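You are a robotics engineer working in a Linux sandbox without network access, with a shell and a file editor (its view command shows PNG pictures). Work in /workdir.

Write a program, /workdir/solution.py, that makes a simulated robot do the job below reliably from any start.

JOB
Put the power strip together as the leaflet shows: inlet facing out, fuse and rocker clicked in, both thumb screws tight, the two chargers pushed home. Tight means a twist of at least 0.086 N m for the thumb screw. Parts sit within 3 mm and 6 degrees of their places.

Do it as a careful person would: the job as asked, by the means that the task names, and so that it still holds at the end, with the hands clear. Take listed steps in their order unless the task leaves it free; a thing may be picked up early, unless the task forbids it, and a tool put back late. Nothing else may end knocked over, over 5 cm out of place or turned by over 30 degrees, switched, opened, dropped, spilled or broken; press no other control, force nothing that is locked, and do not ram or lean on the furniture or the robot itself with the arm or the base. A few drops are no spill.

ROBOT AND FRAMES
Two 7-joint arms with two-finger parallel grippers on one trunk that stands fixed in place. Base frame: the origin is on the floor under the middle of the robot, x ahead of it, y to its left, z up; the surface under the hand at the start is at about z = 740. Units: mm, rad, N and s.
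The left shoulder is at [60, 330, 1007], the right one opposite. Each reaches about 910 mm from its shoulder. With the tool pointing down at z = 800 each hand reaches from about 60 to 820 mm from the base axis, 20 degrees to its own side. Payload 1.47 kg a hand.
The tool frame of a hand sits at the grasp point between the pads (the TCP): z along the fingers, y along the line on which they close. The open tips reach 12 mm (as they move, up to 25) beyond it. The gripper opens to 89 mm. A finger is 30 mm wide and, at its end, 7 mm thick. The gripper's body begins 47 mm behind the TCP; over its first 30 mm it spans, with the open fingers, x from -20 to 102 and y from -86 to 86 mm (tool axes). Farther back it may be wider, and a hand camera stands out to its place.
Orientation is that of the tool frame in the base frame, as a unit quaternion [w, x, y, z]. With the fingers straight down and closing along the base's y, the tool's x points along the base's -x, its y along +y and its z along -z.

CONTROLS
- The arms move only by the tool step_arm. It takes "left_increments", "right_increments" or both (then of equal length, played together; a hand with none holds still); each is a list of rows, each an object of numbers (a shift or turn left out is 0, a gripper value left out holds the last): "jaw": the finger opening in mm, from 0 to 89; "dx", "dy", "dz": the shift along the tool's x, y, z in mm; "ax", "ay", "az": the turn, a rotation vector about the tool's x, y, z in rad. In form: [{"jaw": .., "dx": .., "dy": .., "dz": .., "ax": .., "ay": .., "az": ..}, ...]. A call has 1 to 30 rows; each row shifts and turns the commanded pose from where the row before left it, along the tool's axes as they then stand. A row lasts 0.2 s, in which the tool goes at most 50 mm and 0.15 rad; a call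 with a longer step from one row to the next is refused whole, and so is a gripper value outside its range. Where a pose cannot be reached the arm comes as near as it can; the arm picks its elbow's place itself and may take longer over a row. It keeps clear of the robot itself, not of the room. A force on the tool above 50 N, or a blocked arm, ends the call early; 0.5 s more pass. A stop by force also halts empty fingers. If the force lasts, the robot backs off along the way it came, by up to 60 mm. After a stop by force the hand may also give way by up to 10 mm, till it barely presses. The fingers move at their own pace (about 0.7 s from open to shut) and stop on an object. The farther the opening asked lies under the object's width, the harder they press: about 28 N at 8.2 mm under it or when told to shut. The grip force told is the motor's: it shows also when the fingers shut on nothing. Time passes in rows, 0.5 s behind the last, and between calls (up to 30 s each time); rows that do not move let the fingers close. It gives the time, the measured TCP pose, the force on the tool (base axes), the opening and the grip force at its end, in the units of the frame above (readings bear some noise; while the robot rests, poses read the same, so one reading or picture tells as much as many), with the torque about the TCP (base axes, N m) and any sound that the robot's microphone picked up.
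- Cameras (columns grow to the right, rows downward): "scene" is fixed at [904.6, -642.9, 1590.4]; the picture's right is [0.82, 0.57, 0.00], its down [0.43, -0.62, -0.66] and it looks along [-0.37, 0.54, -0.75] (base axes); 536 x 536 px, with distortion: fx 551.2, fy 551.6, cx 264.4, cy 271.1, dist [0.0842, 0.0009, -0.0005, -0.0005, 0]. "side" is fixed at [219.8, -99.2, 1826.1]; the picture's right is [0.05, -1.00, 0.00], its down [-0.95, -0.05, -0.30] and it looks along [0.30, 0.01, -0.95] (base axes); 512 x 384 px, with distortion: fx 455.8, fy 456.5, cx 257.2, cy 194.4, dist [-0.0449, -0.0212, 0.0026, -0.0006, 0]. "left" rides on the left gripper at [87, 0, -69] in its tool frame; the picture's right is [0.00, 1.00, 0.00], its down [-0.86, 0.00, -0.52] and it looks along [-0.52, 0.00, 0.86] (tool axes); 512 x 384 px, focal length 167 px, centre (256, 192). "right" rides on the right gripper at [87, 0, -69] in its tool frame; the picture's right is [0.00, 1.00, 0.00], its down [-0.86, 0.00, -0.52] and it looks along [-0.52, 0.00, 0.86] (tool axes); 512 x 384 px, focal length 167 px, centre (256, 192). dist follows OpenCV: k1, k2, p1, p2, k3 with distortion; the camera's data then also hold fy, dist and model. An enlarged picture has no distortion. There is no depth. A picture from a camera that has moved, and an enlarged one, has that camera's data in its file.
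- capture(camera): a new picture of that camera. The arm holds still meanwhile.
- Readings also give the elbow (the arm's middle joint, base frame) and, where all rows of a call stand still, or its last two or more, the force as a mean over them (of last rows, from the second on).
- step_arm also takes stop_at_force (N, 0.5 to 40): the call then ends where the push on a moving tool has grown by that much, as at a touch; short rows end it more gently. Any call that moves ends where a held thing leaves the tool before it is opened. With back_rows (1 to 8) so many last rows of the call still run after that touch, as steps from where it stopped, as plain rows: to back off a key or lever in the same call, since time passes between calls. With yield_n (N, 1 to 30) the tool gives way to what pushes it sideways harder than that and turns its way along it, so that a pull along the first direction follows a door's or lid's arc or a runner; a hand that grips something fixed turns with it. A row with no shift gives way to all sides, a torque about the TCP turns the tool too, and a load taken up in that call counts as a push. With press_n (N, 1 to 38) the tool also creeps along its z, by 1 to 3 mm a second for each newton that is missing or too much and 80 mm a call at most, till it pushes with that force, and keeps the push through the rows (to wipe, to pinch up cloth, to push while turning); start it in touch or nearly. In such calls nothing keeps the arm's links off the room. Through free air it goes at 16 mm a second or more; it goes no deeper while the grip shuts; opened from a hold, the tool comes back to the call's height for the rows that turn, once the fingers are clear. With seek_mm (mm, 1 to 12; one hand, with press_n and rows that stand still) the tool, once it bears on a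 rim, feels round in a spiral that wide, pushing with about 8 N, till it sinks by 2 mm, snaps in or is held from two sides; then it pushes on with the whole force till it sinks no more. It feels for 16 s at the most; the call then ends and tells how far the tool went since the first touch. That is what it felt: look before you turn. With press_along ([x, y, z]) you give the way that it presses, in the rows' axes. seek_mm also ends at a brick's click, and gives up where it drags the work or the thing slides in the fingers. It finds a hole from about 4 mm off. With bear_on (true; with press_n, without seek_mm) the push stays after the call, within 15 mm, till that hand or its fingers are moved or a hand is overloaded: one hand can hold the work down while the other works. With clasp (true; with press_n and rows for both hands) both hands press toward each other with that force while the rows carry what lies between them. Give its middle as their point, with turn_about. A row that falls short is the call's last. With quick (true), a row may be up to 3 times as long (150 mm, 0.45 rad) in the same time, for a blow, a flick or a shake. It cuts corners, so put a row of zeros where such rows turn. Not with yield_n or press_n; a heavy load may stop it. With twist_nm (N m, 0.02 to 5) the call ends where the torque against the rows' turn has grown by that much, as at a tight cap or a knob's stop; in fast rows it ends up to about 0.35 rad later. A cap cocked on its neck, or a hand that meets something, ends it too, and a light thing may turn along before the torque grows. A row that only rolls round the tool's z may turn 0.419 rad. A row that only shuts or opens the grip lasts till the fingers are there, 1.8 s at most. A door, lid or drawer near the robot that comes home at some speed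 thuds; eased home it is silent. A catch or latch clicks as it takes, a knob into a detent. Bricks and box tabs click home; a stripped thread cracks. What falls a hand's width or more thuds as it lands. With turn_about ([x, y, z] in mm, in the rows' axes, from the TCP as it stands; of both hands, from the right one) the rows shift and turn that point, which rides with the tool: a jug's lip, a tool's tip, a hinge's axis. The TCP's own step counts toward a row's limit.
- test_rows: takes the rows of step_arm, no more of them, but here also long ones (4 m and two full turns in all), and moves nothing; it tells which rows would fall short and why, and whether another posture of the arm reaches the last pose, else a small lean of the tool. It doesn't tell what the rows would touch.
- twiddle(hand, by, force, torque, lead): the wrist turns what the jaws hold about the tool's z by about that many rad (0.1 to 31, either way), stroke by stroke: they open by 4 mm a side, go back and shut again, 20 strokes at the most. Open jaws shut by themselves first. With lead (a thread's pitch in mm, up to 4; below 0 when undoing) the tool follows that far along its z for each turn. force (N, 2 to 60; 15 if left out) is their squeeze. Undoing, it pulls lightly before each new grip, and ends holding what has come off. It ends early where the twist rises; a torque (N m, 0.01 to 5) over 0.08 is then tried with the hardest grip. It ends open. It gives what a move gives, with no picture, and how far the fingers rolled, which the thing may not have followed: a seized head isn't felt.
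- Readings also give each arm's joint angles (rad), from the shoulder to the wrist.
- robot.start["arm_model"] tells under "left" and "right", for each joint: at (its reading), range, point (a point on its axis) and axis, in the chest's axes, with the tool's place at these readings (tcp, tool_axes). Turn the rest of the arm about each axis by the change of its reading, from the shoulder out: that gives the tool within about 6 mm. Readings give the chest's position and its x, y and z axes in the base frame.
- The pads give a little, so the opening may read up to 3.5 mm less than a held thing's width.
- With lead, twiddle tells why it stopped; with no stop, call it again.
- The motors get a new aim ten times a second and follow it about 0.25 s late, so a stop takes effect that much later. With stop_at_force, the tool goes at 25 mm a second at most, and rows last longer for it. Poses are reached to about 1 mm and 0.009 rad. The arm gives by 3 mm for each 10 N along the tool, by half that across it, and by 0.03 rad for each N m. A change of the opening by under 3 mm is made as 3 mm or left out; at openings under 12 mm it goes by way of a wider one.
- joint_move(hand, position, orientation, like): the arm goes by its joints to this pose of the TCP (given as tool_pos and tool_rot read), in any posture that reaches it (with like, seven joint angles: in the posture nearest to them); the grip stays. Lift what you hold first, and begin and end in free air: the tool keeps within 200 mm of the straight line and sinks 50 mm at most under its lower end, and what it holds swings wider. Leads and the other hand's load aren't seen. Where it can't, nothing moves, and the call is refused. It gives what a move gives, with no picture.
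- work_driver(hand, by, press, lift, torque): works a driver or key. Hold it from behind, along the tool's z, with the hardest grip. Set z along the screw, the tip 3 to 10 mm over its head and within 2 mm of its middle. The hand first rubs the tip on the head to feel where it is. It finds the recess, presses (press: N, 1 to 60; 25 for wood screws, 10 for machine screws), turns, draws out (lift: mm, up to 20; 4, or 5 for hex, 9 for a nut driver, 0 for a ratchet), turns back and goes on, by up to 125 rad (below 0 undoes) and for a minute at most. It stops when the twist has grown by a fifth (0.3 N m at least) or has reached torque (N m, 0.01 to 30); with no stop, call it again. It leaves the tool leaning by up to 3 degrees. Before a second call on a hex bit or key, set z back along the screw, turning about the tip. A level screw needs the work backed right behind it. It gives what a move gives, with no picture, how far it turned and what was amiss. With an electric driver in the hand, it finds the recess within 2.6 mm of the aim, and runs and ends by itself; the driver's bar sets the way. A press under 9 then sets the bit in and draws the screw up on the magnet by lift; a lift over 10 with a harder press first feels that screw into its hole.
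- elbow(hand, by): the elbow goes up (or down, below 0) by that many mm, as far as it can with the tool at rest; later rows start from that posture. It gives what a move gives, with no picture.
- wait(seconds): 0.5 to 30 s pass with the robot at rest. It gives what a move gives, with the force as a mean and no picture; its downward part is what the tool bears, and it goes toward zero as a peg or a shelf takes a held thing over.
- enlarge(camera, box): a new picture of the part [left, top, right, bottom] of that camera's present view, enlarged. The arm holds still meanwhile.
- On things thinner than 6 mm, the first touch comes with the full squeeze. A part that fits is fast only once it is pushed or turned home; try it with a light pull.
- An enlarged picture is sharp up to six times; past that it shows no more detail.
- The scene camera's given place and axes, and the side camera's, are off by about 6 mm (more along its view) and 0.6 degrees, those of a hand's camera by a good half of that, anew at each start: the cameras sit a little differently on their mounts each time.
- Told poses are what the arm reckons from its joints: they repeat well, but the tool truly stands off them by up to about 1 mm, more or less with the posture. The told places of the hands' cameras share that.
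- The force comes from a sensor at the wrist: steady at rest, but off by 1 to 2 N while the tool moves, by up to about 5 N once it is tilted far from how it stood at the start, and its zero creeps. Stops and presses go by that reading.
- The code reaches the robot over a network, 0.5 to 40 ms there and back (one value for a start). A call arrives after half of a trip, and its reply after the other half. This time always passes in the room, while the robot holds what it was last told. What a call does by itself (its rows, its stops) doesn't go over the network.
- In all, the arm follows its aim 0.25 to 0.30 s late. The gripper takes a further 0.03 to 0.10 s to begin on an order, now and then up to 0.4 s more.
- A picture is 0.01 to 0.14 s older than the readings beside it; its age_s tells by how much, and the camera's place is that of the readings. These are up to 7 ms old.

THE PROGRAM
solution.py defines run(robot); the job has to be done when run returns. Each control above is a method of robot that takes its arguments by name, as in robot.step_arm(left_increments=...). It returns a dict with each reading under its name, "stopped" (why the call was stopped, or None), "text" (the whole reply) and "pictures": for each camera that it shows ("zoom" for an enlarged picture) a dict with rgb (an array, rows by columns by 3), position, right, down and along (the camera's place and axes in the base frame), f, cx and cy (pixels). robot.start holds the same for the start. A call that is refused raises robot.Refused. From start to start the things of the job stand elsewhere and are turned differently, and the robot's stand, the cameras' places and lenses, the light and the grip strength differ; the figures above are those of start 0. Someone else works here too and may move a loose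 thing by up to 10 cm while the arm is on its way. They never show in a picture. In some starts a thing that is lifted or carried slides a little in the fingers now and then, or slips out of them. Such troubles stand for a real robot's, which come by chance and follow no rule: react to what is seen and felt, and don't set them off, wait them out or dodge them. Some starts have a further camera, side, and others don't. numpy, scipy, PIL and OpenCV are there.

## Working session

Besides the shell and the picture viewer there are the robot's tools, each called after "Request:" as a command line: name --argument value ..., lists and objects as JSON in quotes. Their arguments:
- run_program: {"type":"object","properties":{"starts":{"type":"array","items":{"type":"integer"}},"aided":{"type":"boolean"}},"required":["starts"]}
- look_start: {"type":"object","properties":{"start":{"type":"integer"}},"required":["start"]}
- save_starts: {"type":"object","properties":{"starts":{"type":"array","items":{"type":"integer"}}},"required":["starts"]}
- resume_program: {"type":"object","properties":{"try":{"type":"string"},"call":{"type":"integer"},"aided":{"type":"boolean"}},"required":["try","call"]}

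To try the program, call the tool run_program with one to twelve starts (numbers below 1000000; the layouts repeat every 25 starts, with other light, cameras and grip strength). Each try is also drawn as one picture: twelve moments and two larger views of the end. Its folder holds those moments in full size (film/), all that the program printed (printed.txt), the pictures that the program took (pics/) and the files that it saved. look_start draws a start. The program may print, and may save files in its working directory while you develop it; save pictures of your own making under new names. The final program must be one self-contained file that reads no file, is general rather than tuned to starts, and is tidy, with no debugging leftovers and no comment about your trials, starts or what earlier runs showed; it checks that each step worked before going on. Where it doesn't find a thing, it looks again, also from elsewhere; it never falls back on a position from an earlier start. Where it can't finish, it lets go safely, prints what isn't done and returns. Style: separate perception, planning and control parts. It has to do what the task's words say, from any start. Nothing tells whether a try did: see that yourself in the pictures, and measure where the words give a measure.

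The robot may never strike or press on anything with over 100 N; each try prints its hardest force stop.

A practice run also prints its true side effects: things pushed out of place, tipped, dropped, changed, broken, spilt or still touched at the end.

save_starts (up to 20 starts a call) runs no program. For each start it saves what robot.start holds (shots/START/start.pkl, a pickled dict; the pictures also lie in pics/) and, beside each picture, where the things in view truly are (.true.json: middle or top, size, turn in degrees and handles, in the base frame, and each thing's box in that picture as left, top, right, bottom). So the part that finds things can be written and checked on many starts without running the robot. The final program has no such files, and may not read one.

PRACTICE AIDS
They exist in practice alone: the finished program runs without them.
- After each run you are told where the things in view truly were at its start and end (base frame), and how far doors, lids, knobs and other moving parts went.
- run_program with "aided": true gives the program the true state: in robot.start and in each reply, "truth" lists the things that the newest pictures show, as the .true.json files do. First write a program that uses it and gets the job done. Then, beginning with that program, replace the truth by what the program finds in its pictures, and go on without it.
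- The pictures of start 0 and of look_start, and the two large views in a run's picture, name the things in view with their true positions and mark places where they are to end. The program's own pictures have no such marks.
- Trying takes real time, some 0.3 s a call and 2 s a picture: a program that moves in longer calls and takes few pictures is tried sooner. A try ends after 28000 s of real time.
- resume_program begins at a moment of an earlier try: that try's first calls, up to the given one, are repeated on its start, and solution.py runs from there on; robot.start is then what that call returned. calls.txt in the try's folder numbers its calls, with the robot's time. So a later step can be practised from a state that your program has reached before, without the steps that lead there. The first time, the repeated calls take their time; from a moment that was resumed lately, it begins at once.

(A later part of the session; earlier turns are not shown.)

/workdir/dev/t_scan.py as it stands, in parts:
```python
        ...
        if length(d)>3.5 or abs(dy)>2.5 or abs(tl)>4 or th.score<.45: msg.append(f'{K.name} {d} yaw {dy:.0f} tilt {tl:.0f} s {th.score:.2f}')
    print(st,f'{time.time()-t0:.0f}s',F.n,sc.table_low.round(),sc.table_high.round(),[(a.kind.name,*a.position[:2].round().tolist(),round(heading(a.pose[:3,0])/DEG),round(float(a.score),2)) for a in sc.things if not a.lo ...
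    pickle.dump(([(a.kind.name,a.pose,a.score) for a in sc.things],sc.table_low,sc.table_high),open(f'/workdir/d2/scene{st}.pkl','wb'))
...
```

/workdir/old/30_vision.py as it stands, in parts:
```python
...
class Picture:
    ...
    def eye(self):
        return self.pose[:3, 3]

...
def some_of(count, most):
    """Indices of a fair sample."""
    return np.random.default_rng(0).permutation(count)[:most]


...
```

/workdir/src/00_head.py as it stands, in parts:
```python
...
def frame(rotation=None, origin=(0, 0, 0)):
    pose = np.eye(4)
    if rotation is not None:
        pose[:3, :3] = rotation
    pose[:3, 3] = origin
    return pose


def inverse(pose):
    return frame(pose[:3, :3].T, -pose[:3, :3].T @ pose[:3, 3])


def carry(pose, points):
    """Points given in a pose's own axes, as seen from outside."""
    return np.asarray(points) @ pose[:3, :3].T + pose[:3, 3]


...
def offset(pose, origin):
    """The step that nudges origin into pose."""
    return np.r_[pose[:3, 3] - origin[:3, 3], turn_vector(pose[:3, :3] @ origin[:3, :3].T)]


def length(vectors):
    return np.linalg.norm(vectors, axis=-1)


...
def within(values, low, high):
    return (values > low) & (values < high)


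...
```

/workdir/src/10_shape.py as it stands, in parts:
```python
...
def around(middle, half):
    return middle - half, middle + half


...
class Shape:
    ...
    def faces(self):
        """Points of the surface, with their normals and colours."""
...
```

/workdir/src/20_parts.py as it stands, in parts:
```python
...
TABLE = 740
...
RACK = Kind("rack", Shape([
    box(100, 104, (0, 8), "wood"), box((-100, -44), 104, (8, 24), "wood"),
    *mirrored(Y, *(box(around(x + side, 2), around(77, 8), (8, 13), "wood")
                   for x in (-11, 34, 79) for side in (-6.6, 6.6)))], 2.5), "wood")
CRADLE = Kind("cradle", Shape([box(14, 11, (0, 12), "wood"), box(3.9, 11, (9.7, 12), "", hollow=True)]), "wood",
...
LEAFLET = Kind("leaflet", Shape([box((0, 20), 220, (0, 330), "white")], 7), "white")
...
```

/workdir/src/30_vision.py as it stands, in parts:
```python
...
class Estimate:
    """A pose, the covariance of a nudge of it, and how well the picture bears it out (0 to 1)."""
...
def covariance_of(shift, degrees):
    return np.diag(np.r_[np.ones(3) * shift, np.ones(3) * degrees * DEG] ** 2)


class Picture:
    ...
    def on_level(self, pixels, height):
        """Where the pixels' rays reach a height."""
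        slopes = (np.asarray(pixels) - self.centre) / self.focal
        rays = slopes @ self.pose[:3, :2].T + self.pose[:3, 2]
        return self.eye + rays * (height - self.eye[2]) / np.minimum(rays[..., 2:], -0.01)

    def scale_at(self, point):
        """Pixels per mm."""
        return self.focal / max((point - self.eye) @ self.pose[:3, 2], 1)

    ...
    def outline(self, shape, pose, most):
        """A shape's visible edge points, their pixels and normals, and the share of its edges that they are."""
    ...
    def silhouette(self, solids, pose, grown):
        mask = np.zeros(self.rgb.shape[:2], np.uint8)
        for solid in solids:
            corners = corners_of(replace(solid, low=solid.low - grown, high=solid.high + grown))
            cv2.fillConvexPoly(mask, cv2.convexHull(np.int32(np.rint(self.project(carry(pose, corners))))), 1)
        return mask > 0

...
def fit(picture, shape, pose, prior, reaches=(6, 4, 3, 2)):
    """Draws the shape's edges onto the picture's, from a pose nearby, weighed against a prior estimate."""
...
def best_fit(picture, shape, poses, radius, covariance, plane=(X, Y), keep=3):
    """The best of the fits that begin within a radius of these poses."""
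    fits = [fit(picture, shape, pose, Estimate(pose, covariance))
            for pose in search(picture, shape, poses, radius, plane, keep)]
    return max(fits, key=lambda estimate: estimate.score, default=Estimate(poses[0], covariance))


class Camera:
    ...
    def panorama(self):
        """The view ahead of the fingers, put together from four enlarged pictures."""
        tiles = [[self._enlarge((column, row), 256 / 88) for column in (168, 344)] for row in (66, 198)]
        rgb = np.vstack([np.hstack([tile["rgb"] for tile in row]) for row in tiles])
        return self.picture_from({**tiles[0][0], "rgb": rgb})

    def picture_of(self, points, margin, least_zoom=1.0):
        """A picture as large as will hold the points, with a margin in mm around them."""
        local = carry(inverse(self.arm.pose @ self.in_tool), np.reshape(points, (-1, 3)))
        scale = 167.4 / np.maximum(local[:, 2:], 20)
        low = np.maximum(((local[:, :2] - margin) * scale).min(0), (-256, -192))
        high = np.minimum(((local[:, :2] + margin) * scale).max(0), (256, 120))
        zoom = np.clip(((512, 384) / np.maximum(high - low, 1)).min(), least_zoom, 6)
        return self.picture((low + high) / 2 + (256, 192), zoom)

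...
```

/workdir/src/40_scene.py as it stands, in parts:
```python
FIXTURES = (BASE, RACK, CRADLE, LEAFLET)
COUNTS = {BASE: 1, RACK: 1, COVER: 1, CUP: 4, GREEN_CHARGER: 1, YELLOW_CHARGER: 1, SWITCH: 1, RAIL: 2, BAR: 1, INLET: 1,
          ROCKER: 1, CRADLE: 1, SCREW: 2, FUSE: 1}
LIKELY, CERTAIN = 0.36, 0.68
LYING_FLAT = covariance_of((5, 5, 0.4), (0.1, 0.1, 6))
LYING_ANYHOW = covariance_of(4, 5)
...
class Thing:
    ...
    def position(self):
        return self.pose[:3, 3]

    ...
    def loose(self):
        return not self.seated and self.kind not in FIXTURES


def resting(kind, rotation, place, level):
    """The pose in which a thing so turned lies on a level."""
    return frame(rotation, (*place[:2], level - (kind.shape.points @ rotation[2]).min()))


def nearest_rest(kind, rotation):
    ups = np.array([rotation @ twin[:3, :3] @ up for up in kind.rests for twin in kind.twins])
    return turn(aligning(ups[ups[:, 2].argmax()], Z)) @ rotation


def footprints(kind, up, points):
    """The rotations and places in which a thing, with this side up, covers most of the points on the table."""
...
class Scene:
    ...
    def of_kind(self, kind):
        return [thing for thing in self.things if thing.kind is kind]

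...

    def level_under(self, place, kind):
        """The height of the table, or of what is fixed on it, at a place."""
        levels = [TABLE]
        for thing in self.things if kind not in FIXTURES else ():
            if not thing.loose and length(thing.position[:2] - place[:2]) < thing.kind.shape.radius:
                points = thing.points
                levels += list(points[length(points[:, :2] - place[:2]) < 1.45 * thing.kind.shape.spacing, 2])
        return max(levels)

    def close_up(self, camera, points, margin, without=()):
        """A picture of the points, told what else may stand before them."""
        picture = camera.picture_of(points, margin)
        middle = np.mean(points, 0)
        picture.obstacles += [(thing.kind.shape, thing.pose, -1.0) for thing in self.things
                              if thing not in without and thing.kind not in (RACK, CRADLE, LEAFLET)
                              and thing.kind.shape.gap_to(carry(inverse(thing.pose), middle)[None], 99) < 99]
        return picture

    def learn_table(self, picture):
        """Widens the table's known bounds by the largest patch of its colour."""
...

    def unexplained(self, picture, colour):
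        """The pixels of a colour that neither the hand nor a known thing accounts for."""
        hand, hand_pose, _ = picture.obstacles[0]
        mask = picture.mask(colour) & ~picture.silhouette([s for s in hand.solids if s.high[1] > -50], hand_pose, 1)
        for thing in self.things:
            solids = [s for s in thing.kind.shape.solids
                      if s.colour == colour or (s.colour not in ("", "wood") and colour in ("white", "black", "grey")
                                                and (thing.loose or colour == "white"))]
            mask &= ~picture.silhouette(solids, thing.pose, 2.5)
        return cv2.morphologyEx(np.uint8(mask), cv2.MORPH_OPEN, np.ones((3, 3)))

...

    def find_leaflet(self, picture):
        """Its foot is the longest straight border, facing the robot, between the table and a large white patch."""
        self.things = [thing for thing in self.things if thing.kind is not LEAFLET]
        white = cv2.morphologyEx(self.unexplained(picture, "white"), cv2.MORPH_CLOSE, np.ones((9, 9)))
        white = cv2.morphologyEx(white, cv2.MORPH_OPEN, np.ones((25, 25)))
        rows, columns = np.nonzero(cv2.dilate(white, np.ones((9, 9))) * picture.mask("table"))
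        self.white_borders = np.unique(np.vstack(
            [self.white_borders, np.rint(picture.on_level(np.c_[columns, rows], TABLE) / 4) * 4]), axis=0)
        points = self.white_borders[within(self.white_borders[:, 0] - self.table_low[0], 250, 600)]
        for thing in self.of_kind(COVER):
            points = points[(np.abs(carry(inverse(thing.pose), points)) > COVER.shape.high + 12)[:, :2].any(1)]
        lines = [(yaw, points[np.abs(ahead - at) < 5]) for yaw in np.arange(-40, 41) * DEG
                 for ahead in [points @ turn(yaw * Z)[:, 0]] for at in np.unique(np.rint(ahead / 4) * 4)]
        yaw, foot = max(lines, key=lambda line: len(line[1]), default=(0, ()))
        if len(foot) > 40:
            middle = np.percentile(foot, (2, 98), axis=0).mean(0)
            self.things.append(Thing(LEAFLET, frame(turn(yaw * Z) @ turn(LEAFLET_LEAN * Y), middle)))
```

```bash
cd /workdir && python - <<'E'
s=open('src/20_parts.py').read()
s=s.replace('box((-100, -44), 104, (8, 24), "wood")','box((-100, -44), 104, (8, 22.5), "wood")').replace('around(x + side, 2), around(77, 8), (8, 13)','around(x + side, 2.25), around(76, 7.9), (8, 12.2)').replace('(-11, 34, 79) for side in (-6.6, 6.6)','(-10, 34, 80) for side in (-6.65, 6.65)')
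open('src/20_parts.py','w').write(s)
s=open('src/40_scene.py').read()
a=s.index('    def level_under');b=s.index('    def close_up')
s=s[:a]+'''    def levels(self, kind, place, radius):
        """The heights of the table and of the fixed tops on it near a place, in rising order."""
        levels = {TABLE}
        for thing in self.things if kind not in FIXTURES else ():
            if not thing.loose and length(thing.position[:2] - place[:2]) < thing.kind.shape.radius + radius:
                points, normals, _ = thing.kind.shape.faces
                tops = carry(thing.pose, points[normals @ thing.pose[2, :3] > 0.99])
                near = length(tops[:, :2] - place[:2]) < radius + 1.45 * thing.kind.shape.spacing
                levels |= set(tops[near, 2].round(1))
        return np.array(sorted(levels))

'''+s[b:]
a=s.index('    def unexplained');b=s.index('    def find_leaflet')
s=s[:a]+'''    def unexplained(self, picture, kind):
        """The pixels of a kind's colour that neither the hand nor a known thing accounts for."""
        hand, hand_pose, _ = picture.obstacles[0]
        fingers = [solid for solid in hand.solids if solid.high[1] > -40]
        mask = picture.mask(kind.colour) & ~picture.silhouette(fingers, hand_pose, 1)
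        for thing in self.things:
            if thing.kind is not kind or thing.score > CERTAIN or thing.seated:
                solids = [s for s in thing.kind.shape.solids
                          if s.colour == kind.colour or thing.kind is LEAFLET or (thing.loose and kind.colour in DULL)]
                mask &= ~picture.silhouette(solids, thing.pose, 2)
        return cv2.morphologyEx(np.uint8(mask), cv2.MORPH_OPEN, np.ones((3, 3)))

    def likeliest_blob(self, picture, kind, tried):
        """The pixels of the patch on the table that comes nearest to such a thing in size."""
        mask = self.unexplained(picture, kind) * ~tried
        labels = cv2.connectedComponents(cv2.dilate(mask, np.ones((5, 5))))[1]
        rows, columns = np.nonzero(mask)
        pixels, labels, blobs = np.c_[columns, rows], labels[rows, columns], []
        usual = min((kind.shape.faces[2] == kind.colour).sum() * kind.shape.spacing ** 2,
                    np.prod(np.sort(kind.shape.high - kind.shape.low)[1:]))
        for label in np.flatnonzero(np.bincount(labels) > 20):
            blob = pixels[labels == label]
            middle = picture.on_level(blob.mean(0), TABLE + 10)
            size = len(blob) / picture.scale_at(middle) ** 2 / usual
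            if within(size, 0.15, 7) and within(middle[:2], self.table_low - 15, self.table_high + 15).all():
                blobs.append((abs(np.log(size)), blob))
        return min(blobs, key=lambda item: item[0], default=(0, None))[1]

    def refit(self, picture, kind, pose, radius):
        """Fits a thing near a pose, at any height it may lie at: flat, unless the picture shows that it isn't."""
        def lowered(start, rotation, level):
            sight = start[:3, 3] - picture.eye
            height = resting(kind, rotation, start[:3, 3], level)[2, 3]
            return frame(rotation, picture.eye + sight * (height - picture.eye[2]) / sight[2])

        levels = self.levels(kind, pose[:3, 3], kind.shape.radius)
        poses = [pose] + [lowered(pose, pose[:3, :3], level) for level in np.arange(TABLE, levels[-1] + 4, 7.5)]
        free = best_fit(picture, kind.shape, poses, radius, LYING_ANYHOW)
        level = levels[np.abs(levels - carry(free.pose, kind.shape.points)[:, 2].min()).argmin()]
        pose = lowered(free.pose, nearest_rest(kind, free.pose[:3, :3]), level)
        flat = fit(picture, kind.shape, pose, Estimate(pose, LYING_FLAT))
        apart = offset(flat.pose, free.pose)
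        agree = apart @ np.linalg.solve(free.covariance + covariance_of(0.4, 0.2), apart) < 12
        return flat if agree or flat.edges > free.edges or kind in FIXTURES else free

    def identify(self, camera, picture, kind, blob):
        """Looks closely at a patch and fits the thing to it, in each way that it may lie."""
        best, close = None, None
        level = self.levels(kind, picture.on_level(blob.mean(0), TABLE + 10), 0)[-1]
        doubtful = [thing for thing in self.of_kind(kind) if thing.score <= CERTAIN]
        for up in kind.rests:
            heights = kind.shape.faces[0] @ up
            points = picture.on_level(blob[some_of(len(blob), 1500)], level + np.median(heights) - heights.min())
            poses = [resting(kind, rotation, place, level) for rotation, place in footprints(kind, up, points)]
            close = close or self.close_up(camera, carry(poses[0], kind.shape.corners), 14, doubtful)
            estimate = best_fit(close, kind.shape, poses, 8 + kind.shape.radius / 12, LYING_ANYHOW, keep=4)
            best = estimate if best is None or estimate.score > best.score else best
            if best.score > CERTAIN + 0.1:
                break
        return self.refit(close, kind, best.pose, 3) if best.score > 0.6 * LIKELY else best

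    def add(self, kind, estimate):
        """Keeps the likeliest of a kind, and of things in one place."""
        new = Thing(kind, estimate.pose, estimate.score * estimate.seen ** 0.3)
        rivals = [thing for thing in self.things if not thing.seated and thing.loose == new.loose
                  and (thing.encloses(new.position) or new.encloses(thing.position))]
        if len(set(self.of_kind(kind)) - set(rivals)) == COUNTS[kind]:
            rivals.append(min(self.of_kind(kind), key=lambda thing: thing.score + thing.seated))
        if all(rival.score < new.score and not rival.seated for rival in rivals):
            self.things = [thing for thing in self.things if thing not in rivals] + [new]

    def follow(self, camera, thing):
        """Measures a thing anew if it is in view, and forgets it if it has gone. Tells whether it was seen."""
        if not camera.faces(thing.position):
            return False
        picture = self.close_up(camera, carry(thing.pose, thing.kind.shape.corners), 12, [thing])
        if picture.outline(thing.kind.shape, thing.pose, 200)[3] < 0.5:
            return False
        estimate = self.refit(picture, thing.kind, thing.pose, 9)
        if estimate.score < max(LIKELY - 0.06, 0.55 * thing.score):
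            self.things.remove(thing)
            return False
        thing.pose, thing.score = estimate.pose, estimate.score
        return True

    def scan(self, camera):
        """Looks over the camera's view for what is missing or in doubt, and measures anew what lies loose there."""
        picture, known = camera.panorama(), [thing for thing in self.things if thing.loose]
        self.learn_table(picture)
        for kind, count in COUNTS.items():
            for thing in self.of_kind(kind):
                if thing in known and length(thing.position[:2] - picture.eye[:2]) < 220:
                    self.follow(camera, thing)
            tried = np.zeros(picture.rgb.shape[:2], bool)
            for _ in range(count + 3):
                sure = sum(thing.score > CERTAIN or thing.seated for thing in self.of_kind(kind))
                blob = self.likeliest_blob(picture, kind, tried) if sure < count else None
                if blob is None:
                    break
                estimate = self.identify(camera, picture, kind, blob)
                covered = picture.silhouette(kind.shape.solids, estimate.pose, 2.5)
                tried |= covered
                if estimate.score < 0.6 * LIKELY or covered[blob[:, 1], blob[:, 0]].mean() < 0.15:
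                    tried[blob[:, 1], blob[:, 0]] = True
                if estimate.score > LIKELY and estimate.seen > 0.45:
                    self.add(kind, estimate)
        self.find_leaflet(picture)

'''+s[b:]
s=s.replace('self.unexplained(picture, "white")','self.unexplained(picture, LEAFLET)').replace('LIKELY, CERTAIN =','DULL = ("white", "grey", "black")\nLIKELY, CERTAIN =')
s=s.replace('''        return not self.seated and self.kind not in FIXTURES
''','''        return not self.seated and self.kind not in FIXTURES

    def encloses(self, point):
        return within(carry(inverse(self.pose), point), self.kind.shape.low - 1, self.kind.shape.high + 1).all()
''')
open('src/40_scene.py','w').write(s)
s=open('src/30_vision.py').read()
s=s.replace('''    def picture_of(self''','''    def faces(self, point):
        x, y, z = carry(inverse(self.arm.pose @ self.in_tool), point)
        return abs(x) < 1.3 * z and -1.05 * z < y < 0.7 * z

    def picture_of(self''')
open('src/30_vision.py','w').write(s)
E
sed -i 's/sc.table_low.round(),sc.table_high.round(),//; s/for a in sc.things if not a.loose\]/for a in sc.things if a.kind in(LEAFLET,BASE)]/' dev/t_scan.py
export OMP_NUM_THREADS=1; (python dev/t_scan.py 101 228 354 406 532 659 > /tmp/o1 2>&1 &  python dev/t_scan.py 712 840 916 1017 1120 1224 > /tmp/o2 2>&1; wait); cat /tmp/o1 /tmp/o2
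```

```text
101 29s 104 [('base', 685.0, -130.0, -90, 0.82), ('leaflet', 936.0, -196.0, -1, 1.0)] ['fuse [ 0.94 -1.29 -4.33] yaw 0 tilt 0 s 0.76', 'thumb screw [-0.74 -3.17 -5.26] yaw 0 tilt 3 s 0.67']
228 45s 125 [('base', 436.0, -79.0, -90, 0.81), ('leaflet', 640.0, -40.0, 0, 1.0)] ['thumb screw [-1.97  1.48 -9.23] yaw 0 tilt 4 s 0.79', 'thumb screw [-4.26 -0.96 -7.46] yaw 0 tilt 3 s 0.67']
354 46s 143 [('base', 634.0, -128.0, -90, 0.68), ('leaflet', 884.0, -210.0, 0, 1.0)] ['thumb screw [-0.19 -3.61 -3.57] yaw 0 tilt 2 s 0.70']
406 67s 137 [('base', 533.0, -80.0, -90, 0.86), ('leaflet', 792.0, -162.0, 2, 1.0)] ['MISS cover [676.0, -95.0, 756.0]', 'thumb screw [-0.7  14.42 -8.7 ] yaw 0 tilt -6 s 0.50', 'thumb screw [-1.01 -1.86 -5.63] yaw 0 tilt 3 s 0.71']
532 42s 119 [('base', 684.0, 19.0, -90, 0.78), ('leaflet', 934.0, -24.0, -3, 1.0)] ['earth bar [ 0.23  1.41 -4.85] yaw -0 tilt -1 s 0.90', 'thumb screw [ 0.64  1.23 -4.56] yaw 0 tilt -3 s 0.65']
659 43s 124 [('base', 685.0, -30.0, -90, 0.78), ('leaflet', 910.0, -14.0, -12, 1.0)] ['thumb screw [-0.24 -1.02 -8.14] yaw 0 tilt -0 s 0.58']
712 41s 126 [('base', 636.0, -177.0, -90, 0.73), ('leaflet', 878.0, -132.0, 2, 1.0)] ['inlet [-1.79  3.8  -3.74] yaw 1 tilt 3 s 0.69', 'thumb screw [ -0.78   3.44 -10.38] yaw 0 tilt -3 s 0.74']
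840 32s 115 [('base', 684.0, -130.0, -90, 0.78), ('leaflet', 918.0, -136.0, -3, 1.0)] ['thumb screw [-1.16 -2.3  -0.74] yaw 0 tilt -0 s 0.43', 'thumb screw [ -0.75  -0.52 -10.43] yaw 0 tilt -0 s 0.78']
916 47s 134 [('base', 582.0, -29.0, -90, 0.8), ('leaflet', 844.0, -48.0, 2, 1.0)] ['MISS cover [700.0, -107.0, 756.0]', 'fuse [-3.84  2.22 -7.04] yaw 0 tilt 0 s 0.64', 'thumb screw [ 0.01 -3.17 -6.55] yaw 0 tilt 0 s 0.73', 'thumb screw [-4.05  0.17 -7.2 ] yaw 0 tilt 4 s 0.55']
1017 40s 116 [('base', 534.0, -178.0, -90, 0.86), ('leaflet', 736.0, -176.0, 2, 1.0)] ['fuse [-1.14 -0.43 -3.74] yaw 0 tilt 0 s 0.58']
1120 38s 112 [('base', 584.0, -179.0, -90, 0.76), ('leaflet', 816.0, -58.0, 0, 1.0)] ['rail [-2.69 -0.81 -5.03] yaw 0 tilt 3 s 0.79', 'thumb screw [-2.64 -1.5  -6.86] yaw 0 tilt 4 s 0.72', 'thumb screw [ 1.13  1.97 -4.73] yaw 0 tilt -4 s 0.71']
1224 43s 120 [('base', 583.0, -78.0, -90, 0.77), ('leaflet', 784.0, -198.0, 8, 1.0)] ['rail [-0.79 -1.99 -3.17] yaw -0 tilt 3 s 0.87', 'thumb screw [-3.58  1.57 -8.09] yaw 0 tilt -3 s 0.73']
```

```bash
cd /workdir && ls -la . src dev exp && wc -l src/*
```

```text
.:
total 108
drwxr-xr-x 13 agent agent  4096 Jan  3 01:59 .
drwxr-xr-x 22 root  root   4096 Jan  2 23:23 ..
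drwxr-xr-x  2 agent agent  4096 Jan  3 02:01 d1
drwxr-xr-x  2 agent agent  4096 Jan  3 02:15 d2
drwxr-xr-x  2 agent agent  4096 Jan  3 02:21 dev
drwxr-xr-x  2 agent agent  4096 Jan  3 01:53 exp
-rw-r--r--  1 agent agent   636 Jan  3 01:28 mont.py
drwxr-xr-x  2 agent agent  4096 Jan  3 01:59 old
drwxr-xr-x  2 agent agent  4096 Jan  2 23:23 pics
drwxr-xr-x 18 agent agent  4096 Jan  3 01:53 runs
drwxr-xr-x 27 agent agent  4096 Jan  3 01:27 shots
-rw-r--r--  1 agent agent  6644 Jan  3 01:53 solution.py
drwxr-xr-x  2 agent agent  4096 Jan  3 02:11 src
drwxr-xr-x  3 agent agent  4096 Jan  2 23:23 start0
-rw-r--r--  1 agent agent   697 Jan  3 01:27 summ.py
-rw-r--r--  1 agent agent 29278 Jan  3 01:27 summ.txt
drwxr-xr-x  2 agent agent  4096 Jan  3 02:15 v

dev:
total 68
drwxr-xr-x  2 agent agent 4096 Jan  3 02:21 .
drwxr-xr-x 13 agent agent 4096 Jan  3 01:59 ..
-rw-r--r--  1 agent agent  492 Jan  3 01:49 data.py
-rw-r--r--  1 agent agent 5189 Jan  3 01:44 fit0.py
-rw-r--r--  1 agent agent 3257 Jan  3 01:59 m_base.py
-rw-r--r--  1 agent agent 1510 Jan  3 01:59 m_finger.py
-rw-r--r--  1 agent agent 1475 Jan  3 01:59 m_fix.py
-rw-r--r--  1 agent agent 2291 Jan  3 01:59 m_joint.py
-rw-r--r--  1 agent agent 5613 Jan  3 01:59 m_parts.py
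-rw-r--r--  1 agent agent 1229 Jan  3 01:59 m_parts2.py
-rw-r--r--  1 agent agent 5803 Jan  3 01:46 mini.py
-rw-r--r--  1 agent agent 2777 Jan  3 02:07 off.py
-rw-r--r--  1 agent agent 1250 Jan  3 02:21 t_scan.py
-rw-r--r--  1 agent agent 2177 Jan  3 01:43 tri.py

exp:
total 24
drwxr-xr-x  2 agent agent 4096 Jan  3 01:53 .
drwxr-xr-x 13 agent agent 4096 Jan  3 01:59 ..
-rw-r--r--  1 agent agent 1564 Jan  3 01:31 e1.py
-rw-r--r--  1 agent agent 1643 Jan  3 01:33 e2.py
-rw-r--r--  1 agent agent  677 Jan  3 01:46 e3.py
-rw-r--r--  1 agent agent  907 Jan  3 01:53 e4.py

src:
total 64
drwxr-xr-x  2 agent agent  4096 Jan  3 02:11 .
drwxr-xr-x 13 agent agent  4096 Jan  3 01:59 ..
-rw-r--r--  1 agent agent  3215 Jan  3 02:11 00_head.py
-rw-r--r--  1 agent agent  8404 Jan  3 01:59 10_shape.py
-rw-r--r--  1 agent agent  7927 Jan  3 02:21 20_parts.py
-rw-r--r--  1 agent agent 16241 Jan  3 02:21 30_vision.py
-rw-r--r--  1 agent agent 13238 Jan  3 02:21 40_scene.py
  109 src/00_head.py
  147 src/10_shape.py
  128 src/20_parts.py
  301 src/30_vision.py
  234 src/40_scene.py
  919 total
```

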